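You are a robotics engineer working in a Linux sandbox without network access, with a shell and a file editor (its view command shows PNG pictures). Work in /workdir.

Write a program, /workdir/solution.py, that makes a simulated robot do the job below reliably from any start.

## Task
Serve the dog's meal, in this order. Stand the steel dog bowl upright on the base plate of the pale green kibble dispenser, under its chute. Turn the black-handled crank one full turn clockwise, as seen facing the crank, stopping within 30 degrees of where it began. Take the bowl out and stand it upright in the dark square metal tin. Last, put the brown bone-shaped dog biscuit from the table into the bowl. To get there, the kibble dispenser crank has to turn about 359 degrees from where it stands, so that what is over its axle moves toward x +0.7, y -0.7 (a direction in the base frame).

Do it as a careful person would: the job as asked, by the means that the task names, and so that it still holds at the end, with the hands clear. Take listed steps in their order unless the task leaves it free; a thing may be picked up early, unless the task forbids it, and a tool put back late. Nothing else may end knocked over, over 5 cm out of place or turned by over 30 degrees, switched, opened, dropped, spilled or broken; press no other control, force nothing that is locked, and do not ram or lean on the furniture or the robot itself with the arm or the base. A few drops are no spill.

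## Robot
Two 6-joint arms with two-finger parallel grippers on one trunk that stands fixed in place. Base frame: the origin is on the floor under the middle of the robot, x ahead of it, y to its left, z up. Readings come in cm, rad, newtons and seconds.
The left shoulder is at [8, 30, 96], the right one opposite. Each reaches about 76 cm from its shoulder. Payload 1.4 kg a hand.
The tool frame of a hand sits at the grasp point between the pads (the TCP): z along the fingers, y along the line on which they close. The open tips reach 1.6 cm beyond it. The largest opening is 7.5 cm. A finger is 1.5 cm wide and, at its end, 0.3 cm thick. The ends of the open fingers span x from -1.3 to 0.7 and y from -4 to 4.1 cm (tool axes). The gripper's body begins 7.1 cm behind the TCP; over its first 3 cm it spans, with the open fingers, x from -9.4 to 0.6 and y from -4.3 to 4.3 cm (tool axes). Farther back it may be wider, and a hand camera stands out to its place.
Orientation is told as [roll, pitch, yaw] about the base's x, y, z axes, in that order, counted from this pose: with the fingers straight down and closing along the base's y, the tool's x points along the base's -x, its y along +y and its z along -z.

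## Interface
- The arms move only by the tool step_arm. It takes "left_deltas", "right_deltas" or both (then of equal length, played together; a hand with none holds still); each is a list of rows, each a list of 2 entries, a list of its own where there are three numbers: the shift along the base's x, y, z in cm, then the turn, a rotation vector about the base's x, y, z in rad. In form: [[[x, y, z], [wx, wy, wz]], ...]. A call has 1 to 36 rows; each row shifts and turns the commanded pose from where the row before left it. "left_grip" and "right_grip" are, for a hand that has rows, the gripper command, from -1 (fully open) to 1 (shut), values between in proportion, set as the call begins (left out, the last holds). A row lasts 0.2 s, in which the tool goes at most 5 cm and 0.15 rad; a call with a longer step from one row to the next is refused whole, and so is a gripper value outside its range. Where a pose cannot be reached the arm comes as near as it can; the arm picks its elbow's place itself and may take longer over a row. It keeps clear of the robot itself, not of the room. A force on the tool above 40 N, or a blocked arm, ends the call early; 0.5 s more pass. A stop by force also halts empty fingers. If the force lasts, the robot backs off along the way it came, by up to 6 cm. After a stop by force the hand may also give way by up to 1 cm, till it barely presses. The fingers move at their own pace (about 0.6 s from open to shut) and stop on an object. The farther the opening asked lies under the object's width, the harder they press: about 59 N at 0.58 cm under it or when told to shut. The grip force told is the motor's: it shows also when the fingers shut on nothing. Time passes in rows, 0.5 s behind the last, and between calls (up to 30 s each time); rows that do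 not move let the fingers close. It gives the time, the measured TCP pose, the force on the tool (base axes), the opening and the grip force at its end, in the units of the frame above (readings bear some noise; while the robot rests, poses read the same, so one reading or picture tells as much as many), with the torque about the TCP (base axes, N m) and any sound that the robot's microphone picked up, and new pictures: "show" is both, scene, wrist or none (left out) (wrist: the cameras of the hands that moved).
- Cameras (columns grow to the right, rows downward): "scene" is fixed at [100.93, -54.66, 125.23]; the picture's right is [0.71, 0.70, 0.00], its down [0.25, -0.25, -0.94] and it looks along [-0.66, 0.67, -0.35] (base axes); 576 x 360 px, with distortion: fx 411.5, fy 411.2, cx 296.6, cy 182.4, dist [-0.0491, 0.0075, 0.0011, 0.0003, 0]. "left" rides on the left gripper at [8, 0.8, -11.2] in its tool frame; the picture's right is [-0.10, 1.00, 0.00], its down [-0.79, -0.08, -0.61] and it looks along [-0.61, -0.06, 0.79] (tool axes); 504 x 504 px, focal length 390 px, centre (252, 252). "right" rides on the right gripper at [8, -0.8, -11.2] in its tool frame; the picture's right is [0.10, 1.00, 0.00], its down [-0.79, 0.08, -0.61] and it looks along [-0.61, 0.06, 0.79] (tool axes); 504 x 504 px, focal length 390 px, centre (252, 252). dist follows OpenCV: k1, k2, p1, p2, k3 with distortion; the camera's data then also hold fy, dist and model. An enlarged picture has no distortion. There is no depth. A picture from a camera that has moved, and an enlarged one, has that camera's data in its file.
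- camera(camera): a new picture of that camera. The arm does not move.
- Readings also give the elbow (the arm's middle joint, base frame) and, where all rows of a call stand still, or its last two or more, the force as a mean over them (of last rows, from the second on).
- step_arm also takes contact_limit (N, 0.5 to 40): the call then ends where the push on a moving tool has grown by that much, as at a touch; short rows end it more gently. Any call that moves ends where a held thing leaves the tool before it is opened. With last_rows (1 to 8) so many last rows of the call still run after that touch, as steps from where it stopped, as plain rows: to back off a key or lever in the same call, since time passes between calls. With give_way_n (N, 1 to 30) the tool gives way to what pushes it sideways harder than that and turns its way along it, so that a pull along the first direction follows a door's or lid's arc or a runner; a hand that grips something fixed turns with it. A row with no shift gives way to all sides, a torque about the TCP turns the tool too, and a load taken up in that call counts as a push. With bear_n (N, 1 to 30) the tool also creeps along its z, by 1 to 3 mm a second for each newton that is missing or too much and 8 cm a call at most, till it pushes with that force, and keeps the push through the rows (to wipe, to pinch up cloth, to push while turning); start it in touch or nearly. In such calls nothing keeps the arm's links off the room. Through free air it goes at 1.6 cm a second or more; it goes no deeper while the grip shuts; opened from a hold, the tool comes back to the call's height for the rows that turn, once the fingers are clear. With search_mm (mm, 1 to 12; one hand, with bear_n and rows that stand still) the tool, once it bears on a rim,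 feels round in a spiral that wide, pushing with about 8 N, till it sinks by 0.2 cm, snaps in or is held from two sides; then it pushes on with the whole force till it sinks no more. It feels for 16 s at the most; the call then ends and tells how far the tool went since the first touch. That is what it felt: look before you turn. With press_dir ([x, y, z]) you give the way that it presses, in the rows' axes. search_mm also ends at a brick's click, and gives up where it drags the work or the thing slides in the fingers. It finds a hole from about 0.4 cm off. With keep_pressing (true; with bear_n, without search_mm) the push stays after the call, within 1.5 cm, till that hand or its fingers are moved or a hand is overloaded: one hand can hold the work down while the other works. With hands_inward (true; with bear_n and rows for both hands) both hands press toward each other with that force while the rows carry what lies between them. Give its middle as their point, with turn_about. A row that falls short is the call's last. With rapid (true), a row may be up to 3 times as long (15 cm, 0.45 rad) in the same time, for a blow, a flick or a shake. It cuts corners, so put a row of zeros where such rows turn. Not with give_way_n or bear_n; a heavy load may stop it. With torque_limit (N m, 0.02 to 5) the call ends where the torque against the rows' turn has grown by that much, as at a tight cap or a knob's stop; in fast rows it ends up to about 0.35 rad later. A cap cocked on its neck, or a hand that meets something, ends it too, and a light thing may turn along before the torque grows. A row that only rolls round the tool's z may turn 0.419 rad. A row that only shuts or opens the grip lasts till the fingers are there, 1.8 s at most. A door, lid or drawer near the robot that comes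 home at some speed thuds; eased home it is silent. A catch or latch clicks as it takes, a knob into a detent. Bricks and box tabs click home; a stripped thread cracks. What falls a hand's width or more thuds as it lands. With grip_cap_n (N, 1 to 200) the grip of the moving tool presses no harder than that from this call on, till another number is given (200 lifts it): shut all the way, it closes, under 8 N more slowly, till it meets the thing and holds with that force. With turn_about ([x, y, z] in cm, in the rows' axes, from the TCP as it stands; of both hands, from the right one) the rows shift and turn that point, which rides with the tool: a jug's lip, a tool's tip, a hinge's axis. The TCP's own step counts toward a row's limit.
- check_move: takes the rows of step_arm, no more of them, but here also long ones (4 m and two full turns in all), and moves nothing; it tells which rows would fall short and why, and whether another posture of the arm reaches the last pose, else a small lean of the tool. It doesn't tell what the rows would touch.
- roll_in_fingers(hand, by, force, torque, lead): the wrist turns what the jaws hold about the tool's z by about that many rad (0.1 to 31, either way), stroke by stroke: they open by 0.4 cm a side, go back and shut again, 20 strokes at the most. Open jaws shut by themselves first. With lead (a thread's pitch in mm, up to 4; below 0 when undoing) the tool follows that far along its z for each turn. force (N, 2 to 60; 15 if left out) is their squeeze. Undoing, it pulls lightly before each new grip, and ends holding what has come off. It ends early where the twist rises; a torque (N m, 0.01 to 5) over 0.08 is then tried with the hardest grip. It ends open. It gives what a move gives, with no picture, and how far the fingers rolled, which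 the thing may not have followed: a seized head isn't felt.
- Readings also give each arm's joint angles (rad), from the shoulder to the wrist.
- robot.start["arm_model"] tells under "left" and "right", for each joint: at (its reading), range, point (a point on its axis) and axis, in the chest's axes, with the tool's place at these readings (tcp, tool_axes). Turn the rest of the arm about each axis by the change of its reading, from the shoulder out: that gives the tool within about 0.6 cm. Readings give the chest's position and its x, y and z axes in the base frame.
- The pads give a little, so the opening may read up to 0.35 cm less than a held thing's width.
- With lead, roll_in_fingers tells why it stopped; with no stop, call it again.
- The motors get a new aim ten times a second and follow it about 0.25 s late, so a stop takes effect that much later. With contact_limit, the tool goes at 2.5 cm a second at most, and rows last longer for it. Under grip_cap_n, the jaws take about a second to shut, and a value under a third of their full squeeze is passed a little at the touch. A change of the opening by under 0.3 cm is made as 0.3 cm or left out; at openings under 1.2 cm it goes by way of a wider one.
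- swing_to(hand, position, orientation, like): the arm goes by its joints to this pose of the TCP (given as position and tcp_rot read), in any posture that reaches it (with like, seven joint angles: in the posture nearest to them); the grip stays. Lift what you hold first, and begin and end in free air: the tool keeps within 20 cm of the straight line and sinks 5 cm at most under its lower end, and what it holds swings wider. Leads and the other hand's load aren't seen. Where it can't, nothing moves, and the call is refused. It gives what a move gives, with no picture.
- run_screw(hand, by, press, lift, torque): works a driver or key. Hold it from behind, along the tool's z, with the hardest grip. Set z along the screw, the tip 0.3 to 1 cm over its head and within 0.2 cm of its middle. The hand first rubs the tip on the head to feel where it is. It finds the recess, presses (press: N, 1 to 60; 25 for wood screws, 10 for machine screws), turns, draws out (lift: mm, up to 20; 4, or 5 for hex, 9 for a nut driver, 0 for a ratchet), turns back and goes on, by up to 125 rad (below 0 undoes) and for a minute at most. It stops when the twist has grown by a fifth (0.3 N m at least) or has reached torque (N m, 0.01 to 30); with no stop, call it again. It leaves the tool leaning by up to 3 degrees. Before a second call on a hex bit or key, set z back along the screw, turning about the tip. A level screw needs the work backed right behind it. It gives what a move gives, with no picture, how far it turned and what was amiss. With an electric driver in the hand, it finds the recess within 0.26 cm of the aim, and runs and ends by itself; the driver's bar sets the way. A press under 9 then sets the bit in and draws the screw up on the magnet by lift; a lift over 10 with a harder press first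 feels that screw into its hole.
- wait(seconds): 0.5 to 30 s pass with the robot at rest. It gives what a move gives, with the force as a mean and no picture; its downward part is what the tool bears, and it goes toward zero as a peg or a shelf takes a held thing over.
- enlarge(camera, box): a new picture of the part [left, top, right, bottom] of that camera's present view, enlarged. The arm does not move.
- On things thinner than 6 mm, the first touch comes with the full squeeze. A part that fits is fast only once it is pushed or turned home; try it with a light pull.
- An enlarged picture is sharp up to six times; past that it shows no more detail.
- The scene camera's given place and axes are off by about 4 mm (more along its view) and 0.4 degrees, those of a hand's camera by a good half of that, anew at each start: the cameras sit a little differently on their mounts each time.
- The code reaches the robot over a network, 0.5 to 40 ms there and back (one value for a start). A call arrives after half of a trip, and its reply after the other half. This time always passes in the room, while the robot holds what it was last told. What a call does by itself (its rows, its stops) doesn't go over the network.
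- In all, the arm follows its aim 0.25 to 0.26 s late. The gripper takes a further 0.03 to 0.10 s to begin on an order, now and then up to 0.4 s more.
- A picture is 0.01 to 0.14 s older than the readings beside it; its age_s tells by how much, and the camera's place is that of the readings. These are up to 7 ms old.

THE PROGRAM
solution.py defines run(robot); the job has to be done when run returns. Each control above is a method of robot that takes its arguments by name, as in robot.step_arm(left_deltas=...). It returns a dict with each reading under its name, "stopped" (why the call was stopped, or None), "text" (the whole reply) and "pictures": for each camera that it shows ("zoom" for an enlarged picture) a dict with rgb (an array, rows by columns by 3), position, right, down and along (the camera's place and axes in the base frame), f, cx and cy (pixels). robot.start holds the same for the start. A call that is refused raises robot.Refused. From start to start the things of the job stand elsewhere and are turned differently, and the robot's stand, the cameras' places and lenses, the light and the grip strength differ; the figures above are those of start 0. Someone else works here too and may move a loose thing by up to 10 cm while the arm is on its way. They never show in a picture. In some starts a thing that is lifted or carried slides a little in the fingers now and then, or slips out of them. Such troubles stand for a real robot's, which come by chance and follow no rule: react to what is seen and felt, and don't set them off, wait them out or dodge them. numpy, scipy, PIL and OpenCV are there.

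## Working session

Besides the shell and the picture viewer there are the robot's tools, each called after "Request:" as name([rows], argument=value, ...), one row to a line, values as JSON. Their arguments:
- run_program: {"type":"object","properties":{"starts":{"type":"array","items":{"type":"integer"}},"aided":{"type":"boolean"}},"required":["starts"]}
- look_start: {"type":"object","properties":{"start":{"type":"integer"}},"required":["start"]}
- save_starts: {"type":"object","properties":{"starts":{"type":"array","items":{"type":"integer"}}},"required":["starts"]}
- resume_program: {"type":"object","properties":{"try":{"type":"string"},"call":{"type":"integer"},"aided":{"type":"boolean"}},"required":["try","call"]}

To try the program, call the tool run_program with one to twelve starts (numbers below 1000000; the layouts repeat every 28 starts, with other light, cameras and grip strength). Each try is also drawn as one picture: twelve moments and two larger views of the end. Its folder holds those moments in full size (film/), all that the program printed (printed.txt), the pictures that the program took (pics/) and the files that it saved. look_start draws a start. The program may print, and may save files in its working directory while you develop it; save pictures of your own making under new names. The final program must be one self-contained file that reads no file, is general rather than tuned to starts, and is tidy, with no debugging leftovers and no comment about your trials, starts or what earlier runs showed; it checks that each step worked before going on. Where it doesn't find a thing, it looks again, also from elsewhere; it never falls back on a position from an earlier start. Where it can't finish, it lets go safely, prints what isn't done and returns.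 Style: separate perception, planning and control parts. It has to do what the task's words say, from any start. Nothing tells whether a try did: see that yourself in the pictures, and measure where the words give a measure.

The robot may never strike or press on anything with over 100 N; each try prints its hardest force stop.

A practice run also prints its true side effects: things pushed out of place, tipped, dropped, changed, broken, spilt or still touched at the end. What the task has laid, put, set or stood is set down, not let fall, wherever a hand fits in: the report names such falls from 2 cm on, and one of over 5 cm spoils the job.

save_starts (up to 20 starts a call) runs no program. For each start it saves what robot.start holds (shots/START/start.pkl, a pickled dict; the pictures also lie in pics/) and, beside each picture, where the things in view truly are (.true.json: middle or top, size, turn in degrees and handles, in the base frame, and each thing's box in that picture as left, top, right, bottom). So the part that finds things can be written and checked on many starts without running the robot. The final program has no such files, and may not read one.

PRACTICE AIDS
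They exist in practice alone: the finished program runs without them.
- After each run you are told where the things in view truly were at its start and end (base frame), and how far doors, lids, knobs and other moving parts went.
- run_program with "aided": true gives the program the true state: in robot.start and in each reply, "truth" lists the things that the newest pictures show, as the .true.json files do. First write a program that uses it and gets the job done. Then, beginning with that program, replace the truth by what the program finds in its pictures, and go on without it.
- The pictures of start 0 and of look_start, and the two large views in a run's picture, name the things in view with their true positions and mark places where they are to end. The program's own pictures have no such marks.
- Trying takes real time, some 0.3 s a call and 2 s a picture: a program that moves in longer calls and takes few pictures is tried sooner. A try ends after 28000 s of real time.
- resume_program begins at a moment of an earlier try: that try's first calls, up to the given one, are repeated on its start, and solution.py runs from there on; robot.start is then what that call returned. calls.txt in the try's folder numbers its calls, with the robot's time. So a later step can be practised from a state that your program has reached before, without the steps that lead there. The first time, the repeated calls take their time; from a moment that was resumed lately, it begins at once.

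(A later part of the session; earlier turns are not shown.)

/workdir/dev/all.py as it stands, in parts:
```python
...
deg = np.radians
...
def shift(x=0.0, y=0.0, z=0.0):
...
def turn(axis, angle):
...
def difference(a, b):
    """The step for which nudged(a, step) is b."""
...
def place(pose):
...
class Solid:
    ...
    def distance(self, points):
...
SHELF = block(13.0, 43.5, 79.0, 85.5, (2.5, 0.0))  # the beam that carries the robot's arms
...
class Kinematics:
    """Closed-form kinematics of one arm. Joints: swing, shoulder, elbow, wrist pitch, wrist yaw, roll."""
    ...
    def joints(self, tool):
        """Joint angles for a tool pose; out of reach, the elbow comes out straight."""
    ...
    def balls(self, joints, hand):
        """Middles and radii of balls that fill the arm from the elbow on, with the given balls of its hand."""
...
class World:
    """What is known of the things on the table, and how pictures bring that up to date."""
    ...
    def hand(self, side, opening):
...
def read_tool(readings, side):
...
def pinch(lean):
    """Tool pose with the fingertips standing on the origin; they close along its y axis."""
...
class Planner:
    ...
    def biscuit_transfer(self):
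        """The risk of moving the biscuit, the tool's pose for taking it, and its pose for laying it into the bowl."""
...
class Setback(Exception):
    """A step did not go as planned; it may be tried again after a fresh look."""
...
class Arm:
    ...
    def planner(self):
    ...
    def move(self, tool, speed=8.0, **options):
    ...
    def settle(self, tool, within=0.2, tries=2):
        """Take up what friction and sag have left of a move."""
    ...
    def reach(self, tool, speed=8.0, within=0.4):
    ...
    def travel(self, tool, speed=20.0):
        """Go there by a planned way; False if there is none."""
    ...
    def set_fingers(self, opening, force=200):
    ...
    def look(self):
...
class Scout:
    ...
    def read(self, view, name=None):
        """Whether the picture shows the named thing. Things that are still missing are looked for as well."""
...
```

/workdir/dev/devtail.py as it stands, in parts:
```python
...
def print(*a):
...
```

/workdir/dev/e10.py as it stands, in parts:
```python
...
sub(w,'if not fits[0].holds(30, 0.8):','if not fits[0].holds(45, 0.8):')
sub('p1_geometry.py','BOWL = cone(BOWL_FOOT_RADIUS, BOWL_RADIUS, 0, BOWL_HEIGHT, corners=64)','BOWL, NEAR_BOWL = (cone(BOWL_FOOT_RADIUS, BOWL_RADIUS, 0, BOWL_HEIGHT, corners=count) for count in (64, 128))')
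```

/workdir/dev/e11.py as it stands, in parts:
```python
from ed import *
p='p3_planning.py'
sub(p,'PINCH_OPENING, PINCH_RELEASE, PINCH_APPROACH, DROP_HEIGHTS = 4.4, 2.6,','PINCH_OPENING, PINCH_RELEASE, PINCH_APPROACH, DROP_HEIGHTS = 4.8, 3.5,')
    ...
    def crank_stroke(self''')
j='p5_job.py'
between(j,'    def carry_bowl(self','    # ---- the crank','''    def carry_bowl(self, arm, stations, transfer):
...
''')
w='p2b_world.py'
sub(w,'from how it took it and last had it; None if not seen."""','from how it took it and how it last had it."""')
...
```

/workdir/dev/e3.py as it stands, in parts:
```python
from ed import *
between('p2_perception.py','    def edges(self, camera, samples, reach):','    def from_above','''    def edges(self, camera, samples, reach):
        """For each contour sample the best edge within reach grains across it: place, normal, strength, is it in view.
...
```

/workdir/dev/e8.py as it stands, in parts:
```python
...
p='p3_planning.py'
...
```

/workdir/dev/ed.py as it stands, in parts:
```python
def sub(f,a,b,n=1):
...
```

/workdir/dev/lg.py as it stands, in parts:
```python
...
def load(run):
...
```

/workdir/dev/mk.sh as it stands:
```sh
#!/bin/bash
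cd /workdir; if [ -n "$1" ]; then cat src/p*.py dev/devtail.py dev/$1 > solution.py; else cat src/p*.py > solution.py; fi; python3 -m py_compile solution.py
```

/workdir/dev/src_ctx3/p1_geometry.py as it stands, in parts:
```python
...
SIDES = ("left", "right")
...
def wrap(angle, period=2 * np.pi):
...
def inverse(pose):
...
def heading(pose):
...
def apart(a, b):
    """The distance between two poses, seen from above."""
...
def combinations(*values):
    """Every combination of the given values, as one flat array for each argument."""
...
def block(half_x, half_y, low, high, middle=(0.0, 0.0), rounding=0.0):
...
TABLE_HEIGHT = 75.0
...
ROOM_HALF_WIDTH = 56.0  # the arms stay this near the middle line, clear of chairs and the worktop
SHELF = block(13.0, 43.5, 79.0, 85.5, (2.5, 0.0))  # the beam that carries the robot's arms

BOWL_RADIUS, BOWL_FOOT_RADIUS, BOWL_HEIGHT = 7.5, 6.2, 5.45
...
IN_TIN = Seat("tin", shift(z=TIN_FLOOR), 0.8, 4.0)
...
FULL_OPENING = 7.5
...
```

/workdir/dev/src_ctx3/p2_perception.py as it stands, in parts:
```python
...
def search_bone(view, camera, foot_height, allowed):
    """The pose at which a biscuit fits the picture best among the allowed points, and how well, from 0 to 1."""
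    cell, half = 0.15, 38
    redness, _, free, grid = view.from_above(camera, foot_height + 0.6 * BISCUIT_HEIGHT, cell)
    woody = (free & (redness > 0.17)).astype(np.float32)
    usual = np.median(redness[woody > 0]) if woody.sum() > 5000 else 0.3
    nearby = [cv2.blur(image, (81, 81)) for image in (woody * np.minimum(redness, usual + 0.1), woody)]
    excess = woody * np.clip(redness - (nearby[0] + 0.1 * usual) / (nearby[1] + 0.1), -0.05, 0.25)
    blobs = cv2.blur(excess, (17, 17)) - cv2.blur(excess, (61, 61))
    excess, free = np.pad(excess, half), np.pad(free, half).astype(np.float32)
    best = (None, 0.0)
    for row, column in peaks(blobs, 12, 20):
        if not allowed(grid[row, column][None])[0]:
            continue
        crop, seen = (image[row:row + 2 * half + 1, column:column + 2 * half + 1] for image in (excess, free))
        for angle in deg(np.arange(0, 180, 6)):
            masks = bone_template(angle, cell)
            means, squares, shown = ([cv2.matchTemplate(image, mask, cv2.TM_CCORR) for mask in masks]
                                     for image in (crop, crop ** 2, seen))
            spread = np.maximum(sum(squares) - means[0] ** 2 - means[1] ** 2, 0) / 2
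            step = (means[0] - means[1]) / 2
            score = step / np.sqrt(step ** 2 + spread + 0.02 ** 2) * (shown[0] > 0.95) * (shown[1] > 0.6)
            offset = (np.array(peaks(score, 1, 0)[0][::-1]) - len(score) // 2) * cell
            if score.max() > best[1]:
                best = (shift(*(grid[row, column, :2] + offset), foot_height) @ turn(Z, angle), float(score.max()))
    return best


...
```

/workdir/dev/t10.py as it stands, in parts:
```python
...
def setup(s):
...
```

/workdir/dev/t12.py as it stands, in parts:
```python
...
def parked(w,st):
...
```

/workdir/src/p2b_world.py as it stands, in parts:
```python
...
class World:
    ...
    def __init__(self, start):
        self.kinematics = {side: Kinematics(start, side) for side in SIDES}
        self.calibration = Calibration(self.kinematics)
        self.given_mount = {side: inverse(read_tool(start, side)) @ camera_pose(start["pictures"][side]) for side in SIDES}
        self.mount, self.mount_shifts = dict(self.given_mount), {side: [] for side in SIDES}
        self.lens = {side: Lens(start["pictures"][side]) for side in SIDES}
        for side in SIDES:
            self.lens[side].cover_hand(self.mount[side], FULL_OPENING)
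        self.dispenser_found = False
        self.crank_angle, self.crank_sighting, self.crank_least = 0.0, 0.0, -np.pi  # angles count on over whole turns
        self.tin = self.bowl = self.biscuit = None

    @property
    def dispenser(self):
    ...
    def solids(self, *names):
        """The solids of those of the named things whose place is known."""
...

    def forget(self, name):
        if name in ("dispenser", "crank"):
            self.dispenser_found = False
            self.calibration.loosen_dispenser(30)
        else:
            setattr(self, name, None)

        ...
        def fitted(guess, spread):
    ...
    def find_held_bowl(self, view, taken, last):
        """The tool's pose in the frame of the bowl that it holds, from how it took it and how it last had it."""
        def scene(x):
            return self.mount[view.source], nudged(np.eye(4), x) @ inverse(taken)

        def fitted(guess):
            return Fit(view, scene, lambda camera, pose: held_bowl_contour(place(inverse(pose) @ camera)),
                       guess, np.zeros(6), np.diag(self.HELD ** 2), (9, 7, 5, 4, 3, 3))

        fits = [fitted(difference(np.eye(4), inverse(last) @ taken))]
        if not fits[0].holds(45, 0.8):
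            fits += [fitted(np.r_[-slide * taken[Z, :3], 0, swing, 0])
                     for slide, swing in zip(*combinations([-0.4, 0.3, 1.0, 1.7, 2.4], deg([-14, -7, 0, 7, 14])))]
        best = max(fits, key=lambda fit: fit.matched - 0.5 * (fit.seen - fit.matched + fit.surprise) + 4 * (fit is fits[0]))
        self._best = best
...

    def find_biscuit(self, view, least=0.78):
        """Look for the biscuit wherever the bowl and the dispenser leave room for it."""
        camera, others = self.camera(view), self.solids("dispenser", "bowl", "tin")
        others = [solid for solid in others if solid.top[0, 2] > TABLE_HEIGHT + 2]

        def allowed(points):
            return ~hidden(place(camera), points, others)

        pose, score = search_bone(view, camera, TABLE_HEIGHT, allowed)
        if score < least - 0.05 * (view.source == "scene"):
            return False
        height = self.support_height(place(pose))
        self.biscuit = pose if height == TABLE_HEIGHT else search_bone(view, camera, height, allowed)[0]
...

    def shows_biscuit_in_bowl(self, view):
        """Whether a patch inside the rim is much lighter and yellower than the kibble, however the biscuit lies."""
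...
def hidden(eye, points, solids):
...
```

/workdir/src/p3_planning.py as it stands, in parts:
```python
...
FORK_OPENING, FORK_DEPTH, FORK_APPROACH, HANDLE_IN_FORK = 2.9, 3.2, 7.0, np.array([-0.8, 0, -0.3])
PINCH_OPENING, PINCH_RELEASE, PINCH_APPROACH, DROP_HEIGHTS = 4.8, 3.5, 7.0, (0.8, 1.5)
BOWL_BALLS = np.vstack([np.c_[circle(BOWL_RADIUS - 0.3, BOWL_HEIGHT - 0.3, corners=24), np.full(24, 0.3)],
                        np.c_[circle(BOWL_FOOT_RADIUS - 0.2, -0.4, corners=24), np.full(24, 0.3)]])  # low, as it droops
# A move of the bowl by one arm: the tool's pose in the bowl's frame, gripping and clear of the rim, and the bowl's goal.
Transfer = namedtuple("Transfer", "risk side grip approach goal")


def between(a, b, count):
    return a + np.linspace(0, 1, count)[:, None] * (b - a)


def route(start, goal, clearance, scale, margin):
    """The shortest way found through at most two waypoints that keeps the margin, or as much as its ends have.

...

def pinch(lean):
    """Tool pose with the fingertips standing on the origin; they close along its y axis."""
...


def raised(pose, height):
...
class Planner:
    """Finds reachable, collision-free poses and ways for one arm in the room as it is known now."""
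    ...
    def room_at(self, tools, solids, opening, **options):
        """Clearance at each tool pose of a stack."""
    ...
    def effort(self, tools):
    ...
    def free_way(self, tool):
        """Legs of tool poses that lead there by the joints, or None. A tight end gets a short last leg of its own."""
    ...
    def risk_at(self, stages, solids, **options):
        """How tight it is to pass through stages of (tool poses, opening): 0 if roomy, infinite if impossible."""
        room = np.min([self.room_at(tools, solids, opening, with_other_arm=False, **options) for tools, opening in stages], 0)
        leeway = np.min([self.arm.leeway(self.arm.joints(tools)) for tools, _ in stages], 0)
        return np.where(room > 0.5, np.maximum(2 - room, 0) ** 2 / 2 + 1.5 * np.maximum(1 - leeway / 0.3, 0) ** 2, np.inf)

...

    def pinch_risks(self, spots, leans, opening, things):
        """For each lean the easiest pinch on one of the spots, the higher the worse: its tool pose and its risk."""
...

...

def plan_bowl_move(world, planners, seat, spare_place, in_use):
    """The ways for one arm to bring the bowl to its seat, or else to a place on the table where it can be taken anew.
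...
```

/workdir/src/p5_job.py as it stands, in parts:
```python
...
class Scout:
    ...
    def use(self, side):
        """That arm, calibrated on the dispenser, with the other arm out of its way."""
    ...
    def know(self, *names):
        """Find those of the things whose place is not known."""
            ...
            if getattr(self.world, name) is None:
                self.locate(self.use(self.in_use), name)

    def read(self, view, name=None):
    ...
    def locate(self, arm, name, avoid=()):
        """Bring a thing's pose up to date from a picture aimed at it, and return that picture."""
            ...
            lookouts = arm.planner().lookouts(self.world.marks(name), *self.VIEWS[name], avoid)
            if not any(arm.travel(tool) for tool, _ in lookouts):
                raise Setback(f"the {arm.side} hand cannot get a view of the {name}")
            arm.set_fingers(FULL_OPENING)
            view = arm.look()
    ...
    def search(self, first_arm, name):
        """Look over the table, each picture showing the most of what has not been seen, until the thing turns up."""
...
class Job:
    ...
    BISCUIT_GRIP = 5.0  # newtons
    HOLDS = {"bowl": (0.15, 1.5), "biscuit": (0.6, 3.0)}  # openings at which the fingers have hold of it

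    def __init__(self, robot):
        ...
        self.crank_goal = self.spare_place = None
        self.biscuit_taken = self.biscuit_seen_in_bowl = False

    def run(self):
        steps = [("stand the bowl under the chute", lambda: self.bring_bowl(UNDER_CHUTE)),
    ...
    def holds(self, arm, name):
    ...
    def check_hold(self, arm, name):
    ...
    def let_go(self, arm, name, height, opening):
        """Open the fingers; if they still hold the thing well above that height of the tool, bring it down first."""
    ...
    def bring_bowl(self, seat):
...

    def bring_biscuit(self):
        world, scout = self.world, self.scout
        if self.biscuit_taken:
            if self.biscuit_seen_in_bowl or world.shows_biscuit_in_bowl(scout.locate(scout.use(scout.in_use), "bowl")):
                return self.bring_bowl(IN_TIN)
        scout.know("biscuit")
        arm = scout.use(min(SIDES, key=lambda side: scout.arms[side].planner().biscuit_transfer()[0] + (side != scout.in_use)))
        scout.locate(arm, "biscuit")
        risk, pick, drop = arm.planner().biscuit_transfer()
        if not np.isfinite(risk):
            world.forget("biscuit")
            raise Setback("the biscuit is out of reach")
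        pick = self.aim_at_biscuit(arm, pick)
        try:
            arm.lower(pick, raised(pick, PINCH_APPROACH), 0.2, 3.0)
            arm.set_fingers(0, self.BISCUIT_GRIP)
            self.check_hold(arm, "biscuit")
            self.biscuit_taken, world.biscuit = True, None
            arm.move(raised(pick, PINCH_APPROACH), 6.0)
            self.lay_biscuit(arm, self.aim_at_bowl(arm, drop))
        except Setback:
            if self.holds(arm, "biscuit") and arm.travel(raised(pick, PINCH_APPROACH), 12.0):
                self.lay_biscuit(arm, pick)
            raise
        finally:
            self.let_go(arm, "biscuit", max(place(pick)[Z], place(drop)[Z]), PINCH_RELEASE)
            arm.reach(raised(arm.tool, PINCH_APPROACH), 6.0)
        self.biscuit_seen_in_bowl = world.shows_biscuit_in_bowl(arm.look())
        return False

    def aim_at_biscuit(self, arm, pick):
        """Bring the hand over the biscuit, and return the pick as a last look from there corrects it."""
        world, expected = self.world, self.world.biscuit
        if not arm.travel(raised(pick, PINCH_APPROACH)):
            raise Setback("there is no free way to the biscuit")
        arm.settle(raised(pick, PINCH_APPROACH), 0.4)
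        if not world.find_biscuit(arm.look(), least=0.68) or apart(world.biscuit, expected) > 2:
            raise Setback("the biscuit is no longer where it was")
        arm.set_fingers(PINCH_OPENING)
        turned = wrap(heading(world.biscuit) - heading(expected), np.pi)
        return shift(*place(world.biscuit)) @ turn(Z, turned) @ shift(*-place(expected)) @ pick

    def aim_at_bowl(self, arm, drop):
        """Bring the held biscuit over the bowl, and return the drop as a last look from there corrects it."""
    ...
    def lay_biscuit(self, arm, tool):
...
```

```bash
cd /workdir/dev; cat > t22.py <<'E'
from lg import *
import re
res,st=pickle.load(open('/workdir/runs/023_start39/probe.pkl','rb'))
w=World(st); K=w.kinematics['left']
for y,z,yaw,lean,t,x,T,why in res:
    m,r=K.balls(K.joints(T),w.hand('left',7.5)); d=SHELF.distance(m)-r
    print(y,z,yaw,lean,t,f'x {x:.1f} mine {d.min():.1f}#{d.argmin()}',re.sub(r'.*?\(row \d: ([^;]*);.*',r'\1',why).replace("the arm would meet the robot's ",'')[:14],end=' | ' )
E
python3 t22.py | fold -w 4000
```

```text
10 75 -140 -20 0 x 24.8 mine 1.7#35 body | 10 75 -140 0 0 x 27.0 mine 1.5#35 body | 10 75 -140 25 0 x 29.2 mine 1.5#6 body | 10 75 -140 45 0 x 31.9 mine 1.2#16 body | 10 75 -120 -20 0 x 24.8 mine 1.9#35 body | 10 75 -120 0 0 x 26.6 mine 2.2#35 body | 10 75 -120 25 0 x 27.8 mine 2.0#35 body | 10 75 -120 45 0 x 27.4 mine 0.9#16 body | 10 75 -100 -20 0 x 23.6 mine 1.7#35 body | 10 75 -100 0 0 x 24.4 mine 1.9#35 body | 10 75 -100 25 0 x 24.8 mine 1.8#35 body | 10 75 -80 -20 0 x 22.9 mine 0.4#31 body | 10 75 -80 0 0 x 22.5 mine 0.4#31 body | 10 75 -60 -20 0 x 23.6 mine 0.5#18 body | 10 75 -60 0 0 x 22.1 mine 0.9#31 body | 10 75 -40 -20 0 x 27.8 mine 1.0#18 body | 10 75 -40 0 0 x 21.0 mine 1.1#18 body | 10 75 -20 -20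 0 x 30.0 mine 0.7#18 body | 10 75 -20 0 0 x 19.5 mine 1.1#18 body | 10 75 0 -20 0 x 31.1 mine 0.8#18 body | 10 75 0 0 0 x 17.2 mine 0.7#12 body | 10 75 20 -20 0 x 30.4 mine 0.5#18 body | 10 75 20 0 0 x 19.1 mine 0.9#32 body | 10 75 40 -20 0 x 28.9 mine 1.0#18 body | 10 75 40 0 0 x 21.0 mine 1.1#18 body | 10 75 60 -20 0 x 25.1 mine 0.5#18 body | 10 75 60 0 0 x 22.1 mine 0.9#32 body | 10 75 60 25 0 x 20.6 mine 0.8#32 body | 10 75 60 45 0 x 19.5 mine 0.6#28 body | 10 75 -110 0 -10 x 24.4 mine 2.2#35 body | 10 75 -110 0 10 x 26.6 mine 1.8#35 body | 10 75 -110 0 20 x 27.8 mine 1.9#35 body | 10 75 -110 20 10 x 27.0 mine 1.8#35 body | 10 75 -110 20 20 x 27.0 mine 1.1#6 body | 10 75 -90 0 -10 x 21.4 mine 0.4#31 body | 10 75 -90 0 10 x 24.0 mine 0.6#31 body | 10 75 -90 0 20 x 25.1 mine 0.9#31 body | 10 75 -90 20 10 x 24.0 mine 0.7#31 body | 10 75 -90 20 20 x 24.8 mine 0.6#31 body | 10 75 -70 0 -10 x 21.4 mine 0.8#31 body | 10 75 -70 0 10 x 23.6 mine 0.9#31 body | 10 75 -70 0 20 x 24.8 mine 0.7#18 body | 10 75 -70 20 20 x 23.6 mine 0.9#31 body | 10 83 -150 0 0 x 20.2 mine 0.7#25 body | 10 83 -150 30 0 x 29.2 mine 1.1#35 body | 10 83 -120 0 0 x 21.8 mine 1.0#29 body | 10 83 -120 30 0 x 27.4 mine 1.4#35 body | 10 83 -90 0 0 x 20.6 mine 0.3#23 body | 10 83 -60 0 0 x 20.6 mine 0.7#23 body | 10 83 -30 0 0 x 19.5 mine 0.8#27 body | 10 83 0 0 0 x 17.2 mine 0.8#23 body | 10 83 30 0 0 x 19.5 mine 0.8#28 body | 25 75 -90 0 0 x 22.5 mine 0.3#31 body | 25 75 -90 25 0 x 22.5 mine 0.3#31 body | 25 75 -45 0 0 x 21.4 mine 1.1#18 body | 25 75 0 0 0 x 19.9 mine 1.1#18 body | 25 75 45 0 0 x 21.4 mine 1.1#18 body | 25 75 90 0 0 x 22.5 mine 0.3#32 body | 25 75 90 25 0 x 22.5 mine 0.3#32 body | 
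```

```bash
cd /workdir && cat > dev/probe.py <<'E'

def run(robot):
    st=robot.start; res=[]
    now=read_tool(st,'left'); K=Kinematics(st,'left')
    def chk(T):
        mid=shift(*(place(T)+(12,0,4)-place(T)))@T
        rows=[difference(now,mid),difference(mid,T)]
        return robot.check_move(left_deltas=[[list(map(float,r[:3])),list(map(float,r[3:]))] for r in rows])['text']
    for o in (4.8,2.5):
        robot.step_arm(left_deltas=[[[0,0,0],[0,0,0]]]*5,left_grip=1-2*o/7.5)
        for yaw,lean in ((-120,0),(-100,0),(-100,25),(-80,0),(-60,0),(-140,0)):
            f=lambda x:shift(x,10,75)@turn(Z,deg(yaw))@pinch(deg(lean))
            lo,hi=16.,32.
            for _ in range(6):
                m=(lo+hi)/2; r=chk(f(m))
                if r=='every row is in reach': hi=m
                else: lo=m
            _b.print(o,yaw,lean,hi)
E
dev/mk.sh probe.py
```

```text
(no output)
```

Request:
run_program(starts=[39], aided=true)

```text
start 39: the program ran to its end; ended at 6 s after 74 calls; force stops 0; side effects: none; picture: runs/024_start39/film.png
truly, at the start (base frame, cm): dog food bowl middle [41.6, 2.0, 77.8], turned 144.0 degrees; kibble dispenser stand top [68.6, -4.9, 76.2], turned -45.0 degrees; kibble dispenser crank middle [68.9, -9.3, 98.1], turned to 1.2 degrees (shut 0.0, open 360.0); brownie tray top [57.0, 19.5, 75.4], turned 51.0 degrees; dog biscuit middle [22.1, 9.2, 75.5], turned -99.0 degrees; brownie tray middle [57.0, 19.5, 77.0], turned 51.0 degrees
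truly, at the end (base frame, cm): dog food bowl middle [41.6, 2.0, 77.8], turned 144.0 degrees; kibble dispenser stand top [68.6, -4.9, 76.2], turned -45.0 degrees; kibble dispenser crank middle [68.9, -9.3, 98.1], turned to 1.2 degrees (shut 0.0, open 360.0); brownie tray top [57.0, 19.5, 75.4], turned 51.0 degrees; dog biscuit middle [22.1, 9.2, 75.5], turned -99.0 degrees; brownie tray middle [57.0, 19.5, 77.0], turned 51.0 degrees
truly, parts that move: kibble dispenser crank turns from 0 (shut) to 360 (open) degrees: 1.2 at the start, 1.2 to 1.2 on the way, 1.2 at the end
4.8 -120 0 25.5
4.8 -100 0 22.75
4.8 -100 25 23.25
4.8 -80 0 21.25
4.8 -60 0 21.0
4.8 -140 0 26.25
2.5 -120 0 24.5
2.5 -100 0 22.0
2.5 -100 25 22.75
2.5 -80 0 20.0
2.5 -60 0 20.0
2.5 -140 0 25.5
```

```bash
cd /workdir/dev && python3 - <<'E'
from ed import *
sub('p1_geometry.py','''SHELF = block(13.0, 43.5, 79.0, 85.5, (2.5, 0.0))  # the beam that carries the robot's arms
''','''BEAM = block(13.0, 43.5, 79.0, 85.5, (2.5, 0.0))  # carries the robot's arms
BEAM_GUARD = block(14.5, 45.0, 77.5, 87.0, (2.5, 0.0))  # the robot keeps its hands out of this
''')
sub('p3_planning.py','SHELF','BEAM',0)
sub('p3_planning.py','''PINCH_OPENING, PINCH_RELEASE, PINCH_APPROACH, DROP_HEIGHTS = 4.8, 3.5, 7.0, (0.8, 1.5)
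''','''PINCH_APPROACH, DROP_HEIGHTS = 7.0, (0.8, 1.5)
''')
sub('p3_planning.py','''Transfer = namedtuple("Transfer", "risk side grip approach goal")
''','''Transfer = namedtuple("Transfer", "risk side grip approach goal")

# A way to pinch the biscuit: the hand's turn to it, the openings for taking it and for letting go, and its own risk.
Pinch = namedtuple("Pinch", "turn opening release risk")
PINCHES = (Pinch(0.0, 4.8, 3.5, 0.0), Pinch(np.pi / 2, FULL_OPENING, 6.5, 1.5))  # across the bone, and end to end

# A move of the biscuit by one arm: the tool's poses for taking it and for laying it into the bowl.
Delivery = namedtuple("Delivery", "risk side pinch pick drop")
''')
sub('p3_planning.py','def pinch(lean):','def on_fingertips(lean):')
sub('p3_planning.py','''        room = np.min([self.room_at(tools, solids, opening, with_other_arm=False, **options) for tools, opening in stages], 0)
''','''        room = np.min([self.room_at(tools, solids + [BEAM_GUARD], opening, with_other_arm=False, **options)
                       for tools, opening in stages], 0)
''')
between('p3_planning.py','    def pinch_risks','def plan_bowl_move','''    def easiest_stands(self, spots, leans, opening, things):
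        """For each lean the easiest of the spots to stand the fingertips on, the higher the worse: tool poses and risks."""
        tools = spots @ on_fingertips(leans[:, None])
        stages = [(raised(tools, share * PINCH_APPROACH), opening) for share in (0, 0.5, 1)]
        risk = self.risk_at(stages, self.world.solids(*things), floor=TABLE_HEIGHT - 3)
        risk += self.effort(tools) / 100 + 1.5 * (place(spots)[:, Z] - place(spots)[:, Z].min())
        return tools[np.arange(len(leans)), risk.argmin(1)], risk.min(1)

    def delivery(self, pinch):
        """The easiest way to bring the biscuit into the bowl with that pinch, leaning alike at both places."""
        leans = deg(np.arange(-50, 31, 5))
        picks, pick_risk = self.easiest_stands(self.world.biscuit @ turn(Z, pinch.turn + deg([0, 180])), leans, pinch.opening,
                                               ("dispenser", "crank", "tin", "bowl"))
        yaw, along, height = combinations(deg(np.arange(0, 360, 12)), [-2.2, -1.1, 0, 1.1], DROP_HEIGHTS)
        drops, drop_risk = self.easiest_stands(self.world.bowl @ turn(Z, yaw) @ shift(along, 0, height), leans, pinch.release,
                                               ("dispenser", "crank", "tin", "bowl walls"))
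        risk = (pick_risk + (leans / deg(45)) ** 2)[:, None] + drop_risk + ((leans - leans[:, None]) / deg(25)) ** 2
        i, j = np.unravel_index(np.argmin(risk), risk.shape)
        return Delivery(risk[i, j] + pinch.risk, self.side, pinch, picks[i], drops[j])


def plan_delivery(planners, in_use, tried):
    """The best delivery of the biscuit, or None; what has been tried in vain counts as riskier."""
    def risk(delivery):
        return delivery.risk + (delivery.side != in_use) + tried.count((delivery.side, delivery.pinch))

    best = min((planner.delivery(pinch) for planner in planners for pinch in PINCHES), key=risk)
    return best if np.isfinite(best.risk) else None


''')
between('p5_job.py','    def bring_biscuit','    def aim_at_bowl','''    def bring_biscuit(self):
        world, scout = self.world, self.scout
        if self.biscuit_taken:
            if self.biscuit_seen_in_bowl or world.shows_biscuit_in_bowl(scout.locate(scout.use(scout.in_use), "bowl")):
                return self.bring_bowl(IN_TIN)
        scout.know("biscuit")
        delivery = self.plan_biscuit()
        arm = scout.use(delivery.side if delivery else SIDES[int(place(world.biscuit)[Y] < 0)])
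        scout.locate(arm, "biscuit")
        delivery = self.plan_biscuit()
        if delivery is None:
            world.forget("biscuit")
            raise Setback("the biscuit is out of reach")
        if delivery.side == arm.side:
            self.tried_pinches.append((delivery.side, delivery.pinch))
            self.move_biscuit(arm, delivery)
            self.biscuit_seen_in_bowl = world.shows_biscuit_in_bowl(arm.look())
        return False

    def plan_biscuit(self):
        return plan_delivery([arm.planner() for arm in self.scout.arms.values()], self.scout.in_use, self.tried_pinches)

    def move_biscuit(self, arm, delivery):
        pick = self.aim_at_biscuit(arm, delivery.pick)
        arm.set_fingers(delivery.pinch.opening)
        try:
            if arm.lower(pick, raised(pick, PINCH_APPROACH), 0.2, 3.0) > 1.5:
                raise Setback("the fingers do not get down to the biscuit")
            arm.set_fingers(0, self.BISCUIT_GRIP)
            self.check_hold(arm, "biscuit")
            self.biscuit_taken, self.world.biscuit = True, None
            self.carry_biscuit(arm, pick, delivery.drop)
        finally:
            self.let_go(arm, "biscuit", max(place(pick)[Z], place(delivery.drop)[Z]), delivery.pinch.release)
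            arm.reach(raised(arm.tool, PINCH_APPROACH), 6.0)

    def carry_biscuit(self, arm, pick, drop):
        """Lay the held biscuit into the bowl; after a setback, lay it back where it was."""
        try:
            arm.move(raised(pick, PINCH_APPROACH), 6.0)
            self.lay_biscuit(arm, self.aim_at_bowl(arm, drop))
        except Setback:
            if self.holds(arm, "biscuit") and arm.travel(raised(pick, PINCH_APPROACH), 12.0):
                self.lay_biscuit(arm, pick)
            raise

    def aim_at_biscuit(self, arm, pick):
        """Bring the hand over the biscuit, and return the pick as a last look from there corrects it."""
        world, expected = self.world, self.world.biscuit
        if not arm.travel(raised(pick, PINCH_APPROACH)):
            raise Setback("there is no free way to the biscuit")
        arm.settle(raised(pick, PINCH_APPROACH), 0.4)
        if not world.find_biscuit(arm.look(), least=0.68) or apart(world.biscuit, expected) > 2:
            raise Setback("the biscuit is no longer where it was")
        turned = wrap(heading(world.biscuit) - heading(expected), np.pi)
        return shift(*place(world.biscuit)) @ turn(Z, turned) @ shift(*-place(expected)) @ pick

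''')
sub('p5_job.py','''        self.biscuit_taken = self.biscuit_seen_in_bowl = False
''','''        self.biscuit_taken = self.biscuit_seen_in_bowl = False
        self.tried_pinches = []
''')
sub('p5_job.py','"biscuit": (0.6, 3.0)}','"biscuit": (0.6, 6.2)}')
sub('p5_job.py','''                self.locate(self.use(self.in_use), name)
''','''                arm = self.use(self.in_use)
                if getattr(self.world, name) is None:
                    self.search(arm, name)
''')
sub('p5_job.py','''            if not any(arm.travel(tool) for tool, _ in lookouts):
''','''            if not any(arm.travel(tool) for tool, _ in lookouts):
                self.world.forget(name)
''')
sub('p2b_world.py','''        self.tin = self.bowl = self.biscuit = None
''','''        self.tin = self.bowl = self.biscuit = None
        self.false_biscuits = []
''')
sub('p2b_world.py','''    def forget(self, name):
''','''    def forget(self, name):
        if name == "biscuit":
            self.false_biscuits.append(place(self.biscuit))
''')
between('p2b_world.py','    def find_biscuit','        pose, score = search_bone','''    def find_biscuit(self, view, least=0.78):
        """Look for the biscuit within the arms' reach. Where it was sought in vain before, only a close view counts."""
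        camera, others = self.camera(view), self.solids("dispenser", "bowl", "tin")
        others = [solid for solid in others if solid.top[0, 2] > TABLE_HEIGHT + 2]

        def allowed(point):
            in_reach = min(np.linalg.norm((point - arm.base)[:2]) for arm in self.kinematics.values()) < 70
            doubted = any(np.linalg.norm(point - earlier) < 4 for earlier in self.false_biscuits)
            close = np.linalg.norm(point - place(camera)) < 36
            return in_reach and (close or not doubted) and not hidden(place(camera), point[None], others)[0]

''')
sub('p2_perception.py','if not allowed(grid[row, column][None])[0]:','if not allowed(grid[row, column]):')
between('p2b_world.py','        fits = [fitted(difference(np.eye(4), inverse(last) @ taken))]','    def find_biscuit','''        def merit(fit):
            return fit.matched - 0.5 * (fit.seen - fit.matched + fit.surprise)

        best = fitted(difference(np.eye(4), inverse(last) @ taken))
        if not best.holds(45, 0.8):
            slides, swings = combinations(last[Z, 3] - taken[Z, 3] + np.array([0.7, 1.4, 2.1, 2.8]), deg([-14, -7, 0, 7, 14]))
            fits = [fitted(np.r_[-slide * taken[Z, :3], 0, swing, 0]) for slide, swing in zip(slides, swings)]
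            lower = [fit for fit in fits if inverse(fit.pose)[Z, 3] > last[Z, 3] + 0.5 and merit(fit) > merit(best) + 4]
            best = max(lower, key=merit, default=best)
        self._best = best
        return inverse(best.pose) if best.holds(14, 0.5) else last

''')
sub('p2b_world.py','''"""The tool's pose in the frame of the bowl that it holds, from how it took it and how it last had it."""''','''"""The tool's pose in the frame of the bowl that it holds; since it was last seen, the bowl may have slid down."""''')
E
sed -i "s/^_trace(Planner,'biscuit_transfer'.*/_trace(Job,'plan_biscuit',lambda s,r,*a:r and f'{r.side} turn {r.pinch.turn:.1f} risk {r.risk:.1f} leans {np.degrees(np.arccos(-r.pick[2,2])):.0f} {np.degrees(np.arccos(-r.drop[2,2])):.0f}')/" devtail.py
cat > t21.py <<'E'
from t12 import *
for s in range(28):
    st,w,o=setup(s); st=parked(w,st); w.bowl=shift(*place(w.tin)[:2]+(0.8,0),75.4)
    P=[Planner(w,k,st) for k in SIDES]
    r=[min(p.delivery(q).risk for p in P) for q in PINCHES]; x=plan_delivery(P,'left',[])
    ok=Planner(w,x.side,st).free_way(raised(x.pick,7)) is not None
    print(s,f'{r[0]:.1f}/{r[1]:.1f} {x.side[0]} {x.pinch.turn:.0f} leans {np.degrees(np.arccos(-x.pick[2,2])):.0f}/{np.degrees(np.arccos(-x.drop[2,2])):.0f}',ok,end=' | ' if s%3<2 else '\n')
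E
python3 t21.py; echo; python3 t12.py 14 4 16 20 0 3 2>&1 | tail -3
```

```text
0 1.3/3.0 l 0 leans 15/5 True | 1 3.0/4.6 l 0 leans 25/30 True | 2 1.0/2.6 l 0 leans 10/10 True
3 1.5/3.8 l 0 leans 20/25 True | 4 1.4/3.4 l 0 leans 15/5 True | 5 1.6/inf l 0 leans 15/5 True
6 inf/2.9 l 2 leans 15/5 True | 7 1.3/2.9 l 0 leans 5/10 True | 8 1.0/2.8 l 0 leans 10/10 True
9 1.0/2.7 l 0 leans 5/10 True | 10 1.4/3.1 l 0 leans 10/20 True | 11 3.6/3.8 l 0 leans 50/45 True
12 1.4/3.4 l 0 leans 25/30 True | 13 1.6/5.6 l 0 leans 25/30 True | 14 1.0/2.6 l 0 leans 5/5 True
15 1.9/3.6 l 0 leans 15/5 True | 16 2.9/inf r 0 leans 40/50 True | 17 2.4/3.6 l 0 leans 5/30 True
18 1.2/3.4 l 0 leans 10/15 True | 19 1.1/2.7 l 0 leans 10/10 True | 20 3.9/inf l 0 leans 15/50 True
21 1.5/4.8 l 0 leans 30/30 True | 22 1.2/3.0 l 0 leans 10/10 True | 23 1.1/2.8 l 0 leans 10/10 True
24 1.2/2.9 l 0 leans 10/15 True | 25 1.2/3.2 l 0 leans 10/10 True | 26 3.2/3.9 l 0 leans 10/20 True
27 2.8/3.2 l 0 leans 10/20 True | 
    r=[Planner(w,k,st).biscuit_transfer() for k in SIDES]
       ^^^^^^^^^^^^^^^^^^^^^^^^^^^^^^^^
AttributeError: 'Planner' object has no attribute 'biscuit_transfer'
```

```bash
cd /workdir/dev && python3 - <<'E'
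s=open('t12.py').read()
s=s[:s.index("    r=[Planner(w,k,st).biscuit_transfer()")]+"    print(s,' | '.join(out),f'{time.time()-t0:.0f}s',flush=True)\n"
open('t12.py','w').write(s)
E
python3 t12.py 14 4 16 20 | cut -c1-200; sed -i 's/mont(ims\[:20\].*/pass/' t15.py; for r in 018 015_start4 015_start0 021_start37 021_start52 021_start50 020_start20; do python3 t15.py $r | awk -v r=$r 'BEGIN{printf "%s: ",r} {match($0,/err \[[^]]*\]/); e=substr($0,RSTART+5,RLENGTH-6); n=split(e,a," "); match($0,/tilt [0-9]+ true [0-9]+/); split(substr($0,RSTART,RLENGTH),t," "); printf "%s/%d ", a[n], t[2]-t[4]} END{print ""}'; done
```

```text
14 l risk 0.7 lean 51 brg 45 sw 25 n8 | r risk 0.4 lean 24 brg 153 sw 55 n9 5s
4 l risk 0.7 lean 51 brg 50 sw 20 n7 | r risk 0.6 lean 51 brg 120 sw 5 n8 7s
16 r risk 0.1 lean 24 brg 93 sw 15 n7 | r risk 0.4 lean 42 brg 113 sw 25 n9 5s
20 r risk 0.0 lean 24 brg 98 sw 10 n7 | r risk 0.6 lean 51 brg 120 sw 0 n9 5s
018: 0.1/-1 0.1/1 -0./0 0./0 0./0 0.3/0 0.1/0 0.2/0 0.2/-1 0.2/-1 0.1/-1 0./-1 0./0 -0./0 -0.1/1 -0.2/-1 -0.2/1 -0.2/0 
015_start4: -0./0 -0.2/0 0.1/1 0.2/1 0.2/0 0.2/2 
015_start0: 0.2/0 -0./0 0.3/0 0./-1 
021_start37: 0.4/-2 0.1/1 0.1/-1 0.1/-1 0.1/-1 0.1/-1 0.2/-1 0.1/2 0.6/0 0.7/1 0.5/2 0.5/1 0./1 0.1/1 -0.2/-1 -0.3/0 -0.4/-2 
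021_start52: 0.3/0 0.1/1 0./0 0./-1 -0.1/1 -0.1/1 -0.1/2 0.6/0 0.5/-2 0./0 0.1/-1 0./-1 0.1/-1 0.1/-2 0.1/0 0./0 
021_start50: 0./1 -0./0 -0.2/1 -0.1/1 -0./1 -0.1/0 -0.1/1 -0.1/3 0.1/-2 -0.1/-3 0.3/0 -0.1/-1 -0.1/-1 0./-2 -0.1/-3 0.1/1 
020_start20: -0./-1 -0./0 -0.1/-2 -0.1/-2 -0.1/-2 -0.1/-2 -0./0 -0.2/2 0./0 0./0 -0.2/-1 0./3 -0.2/-2 -0.3/0 0.2/-1 0.3/-1 
```

```bash
cd /workdir && dev/mk.sh none.py; rm -rf runs/00* runs/01[0-4]*
```

```text
(no output)
```

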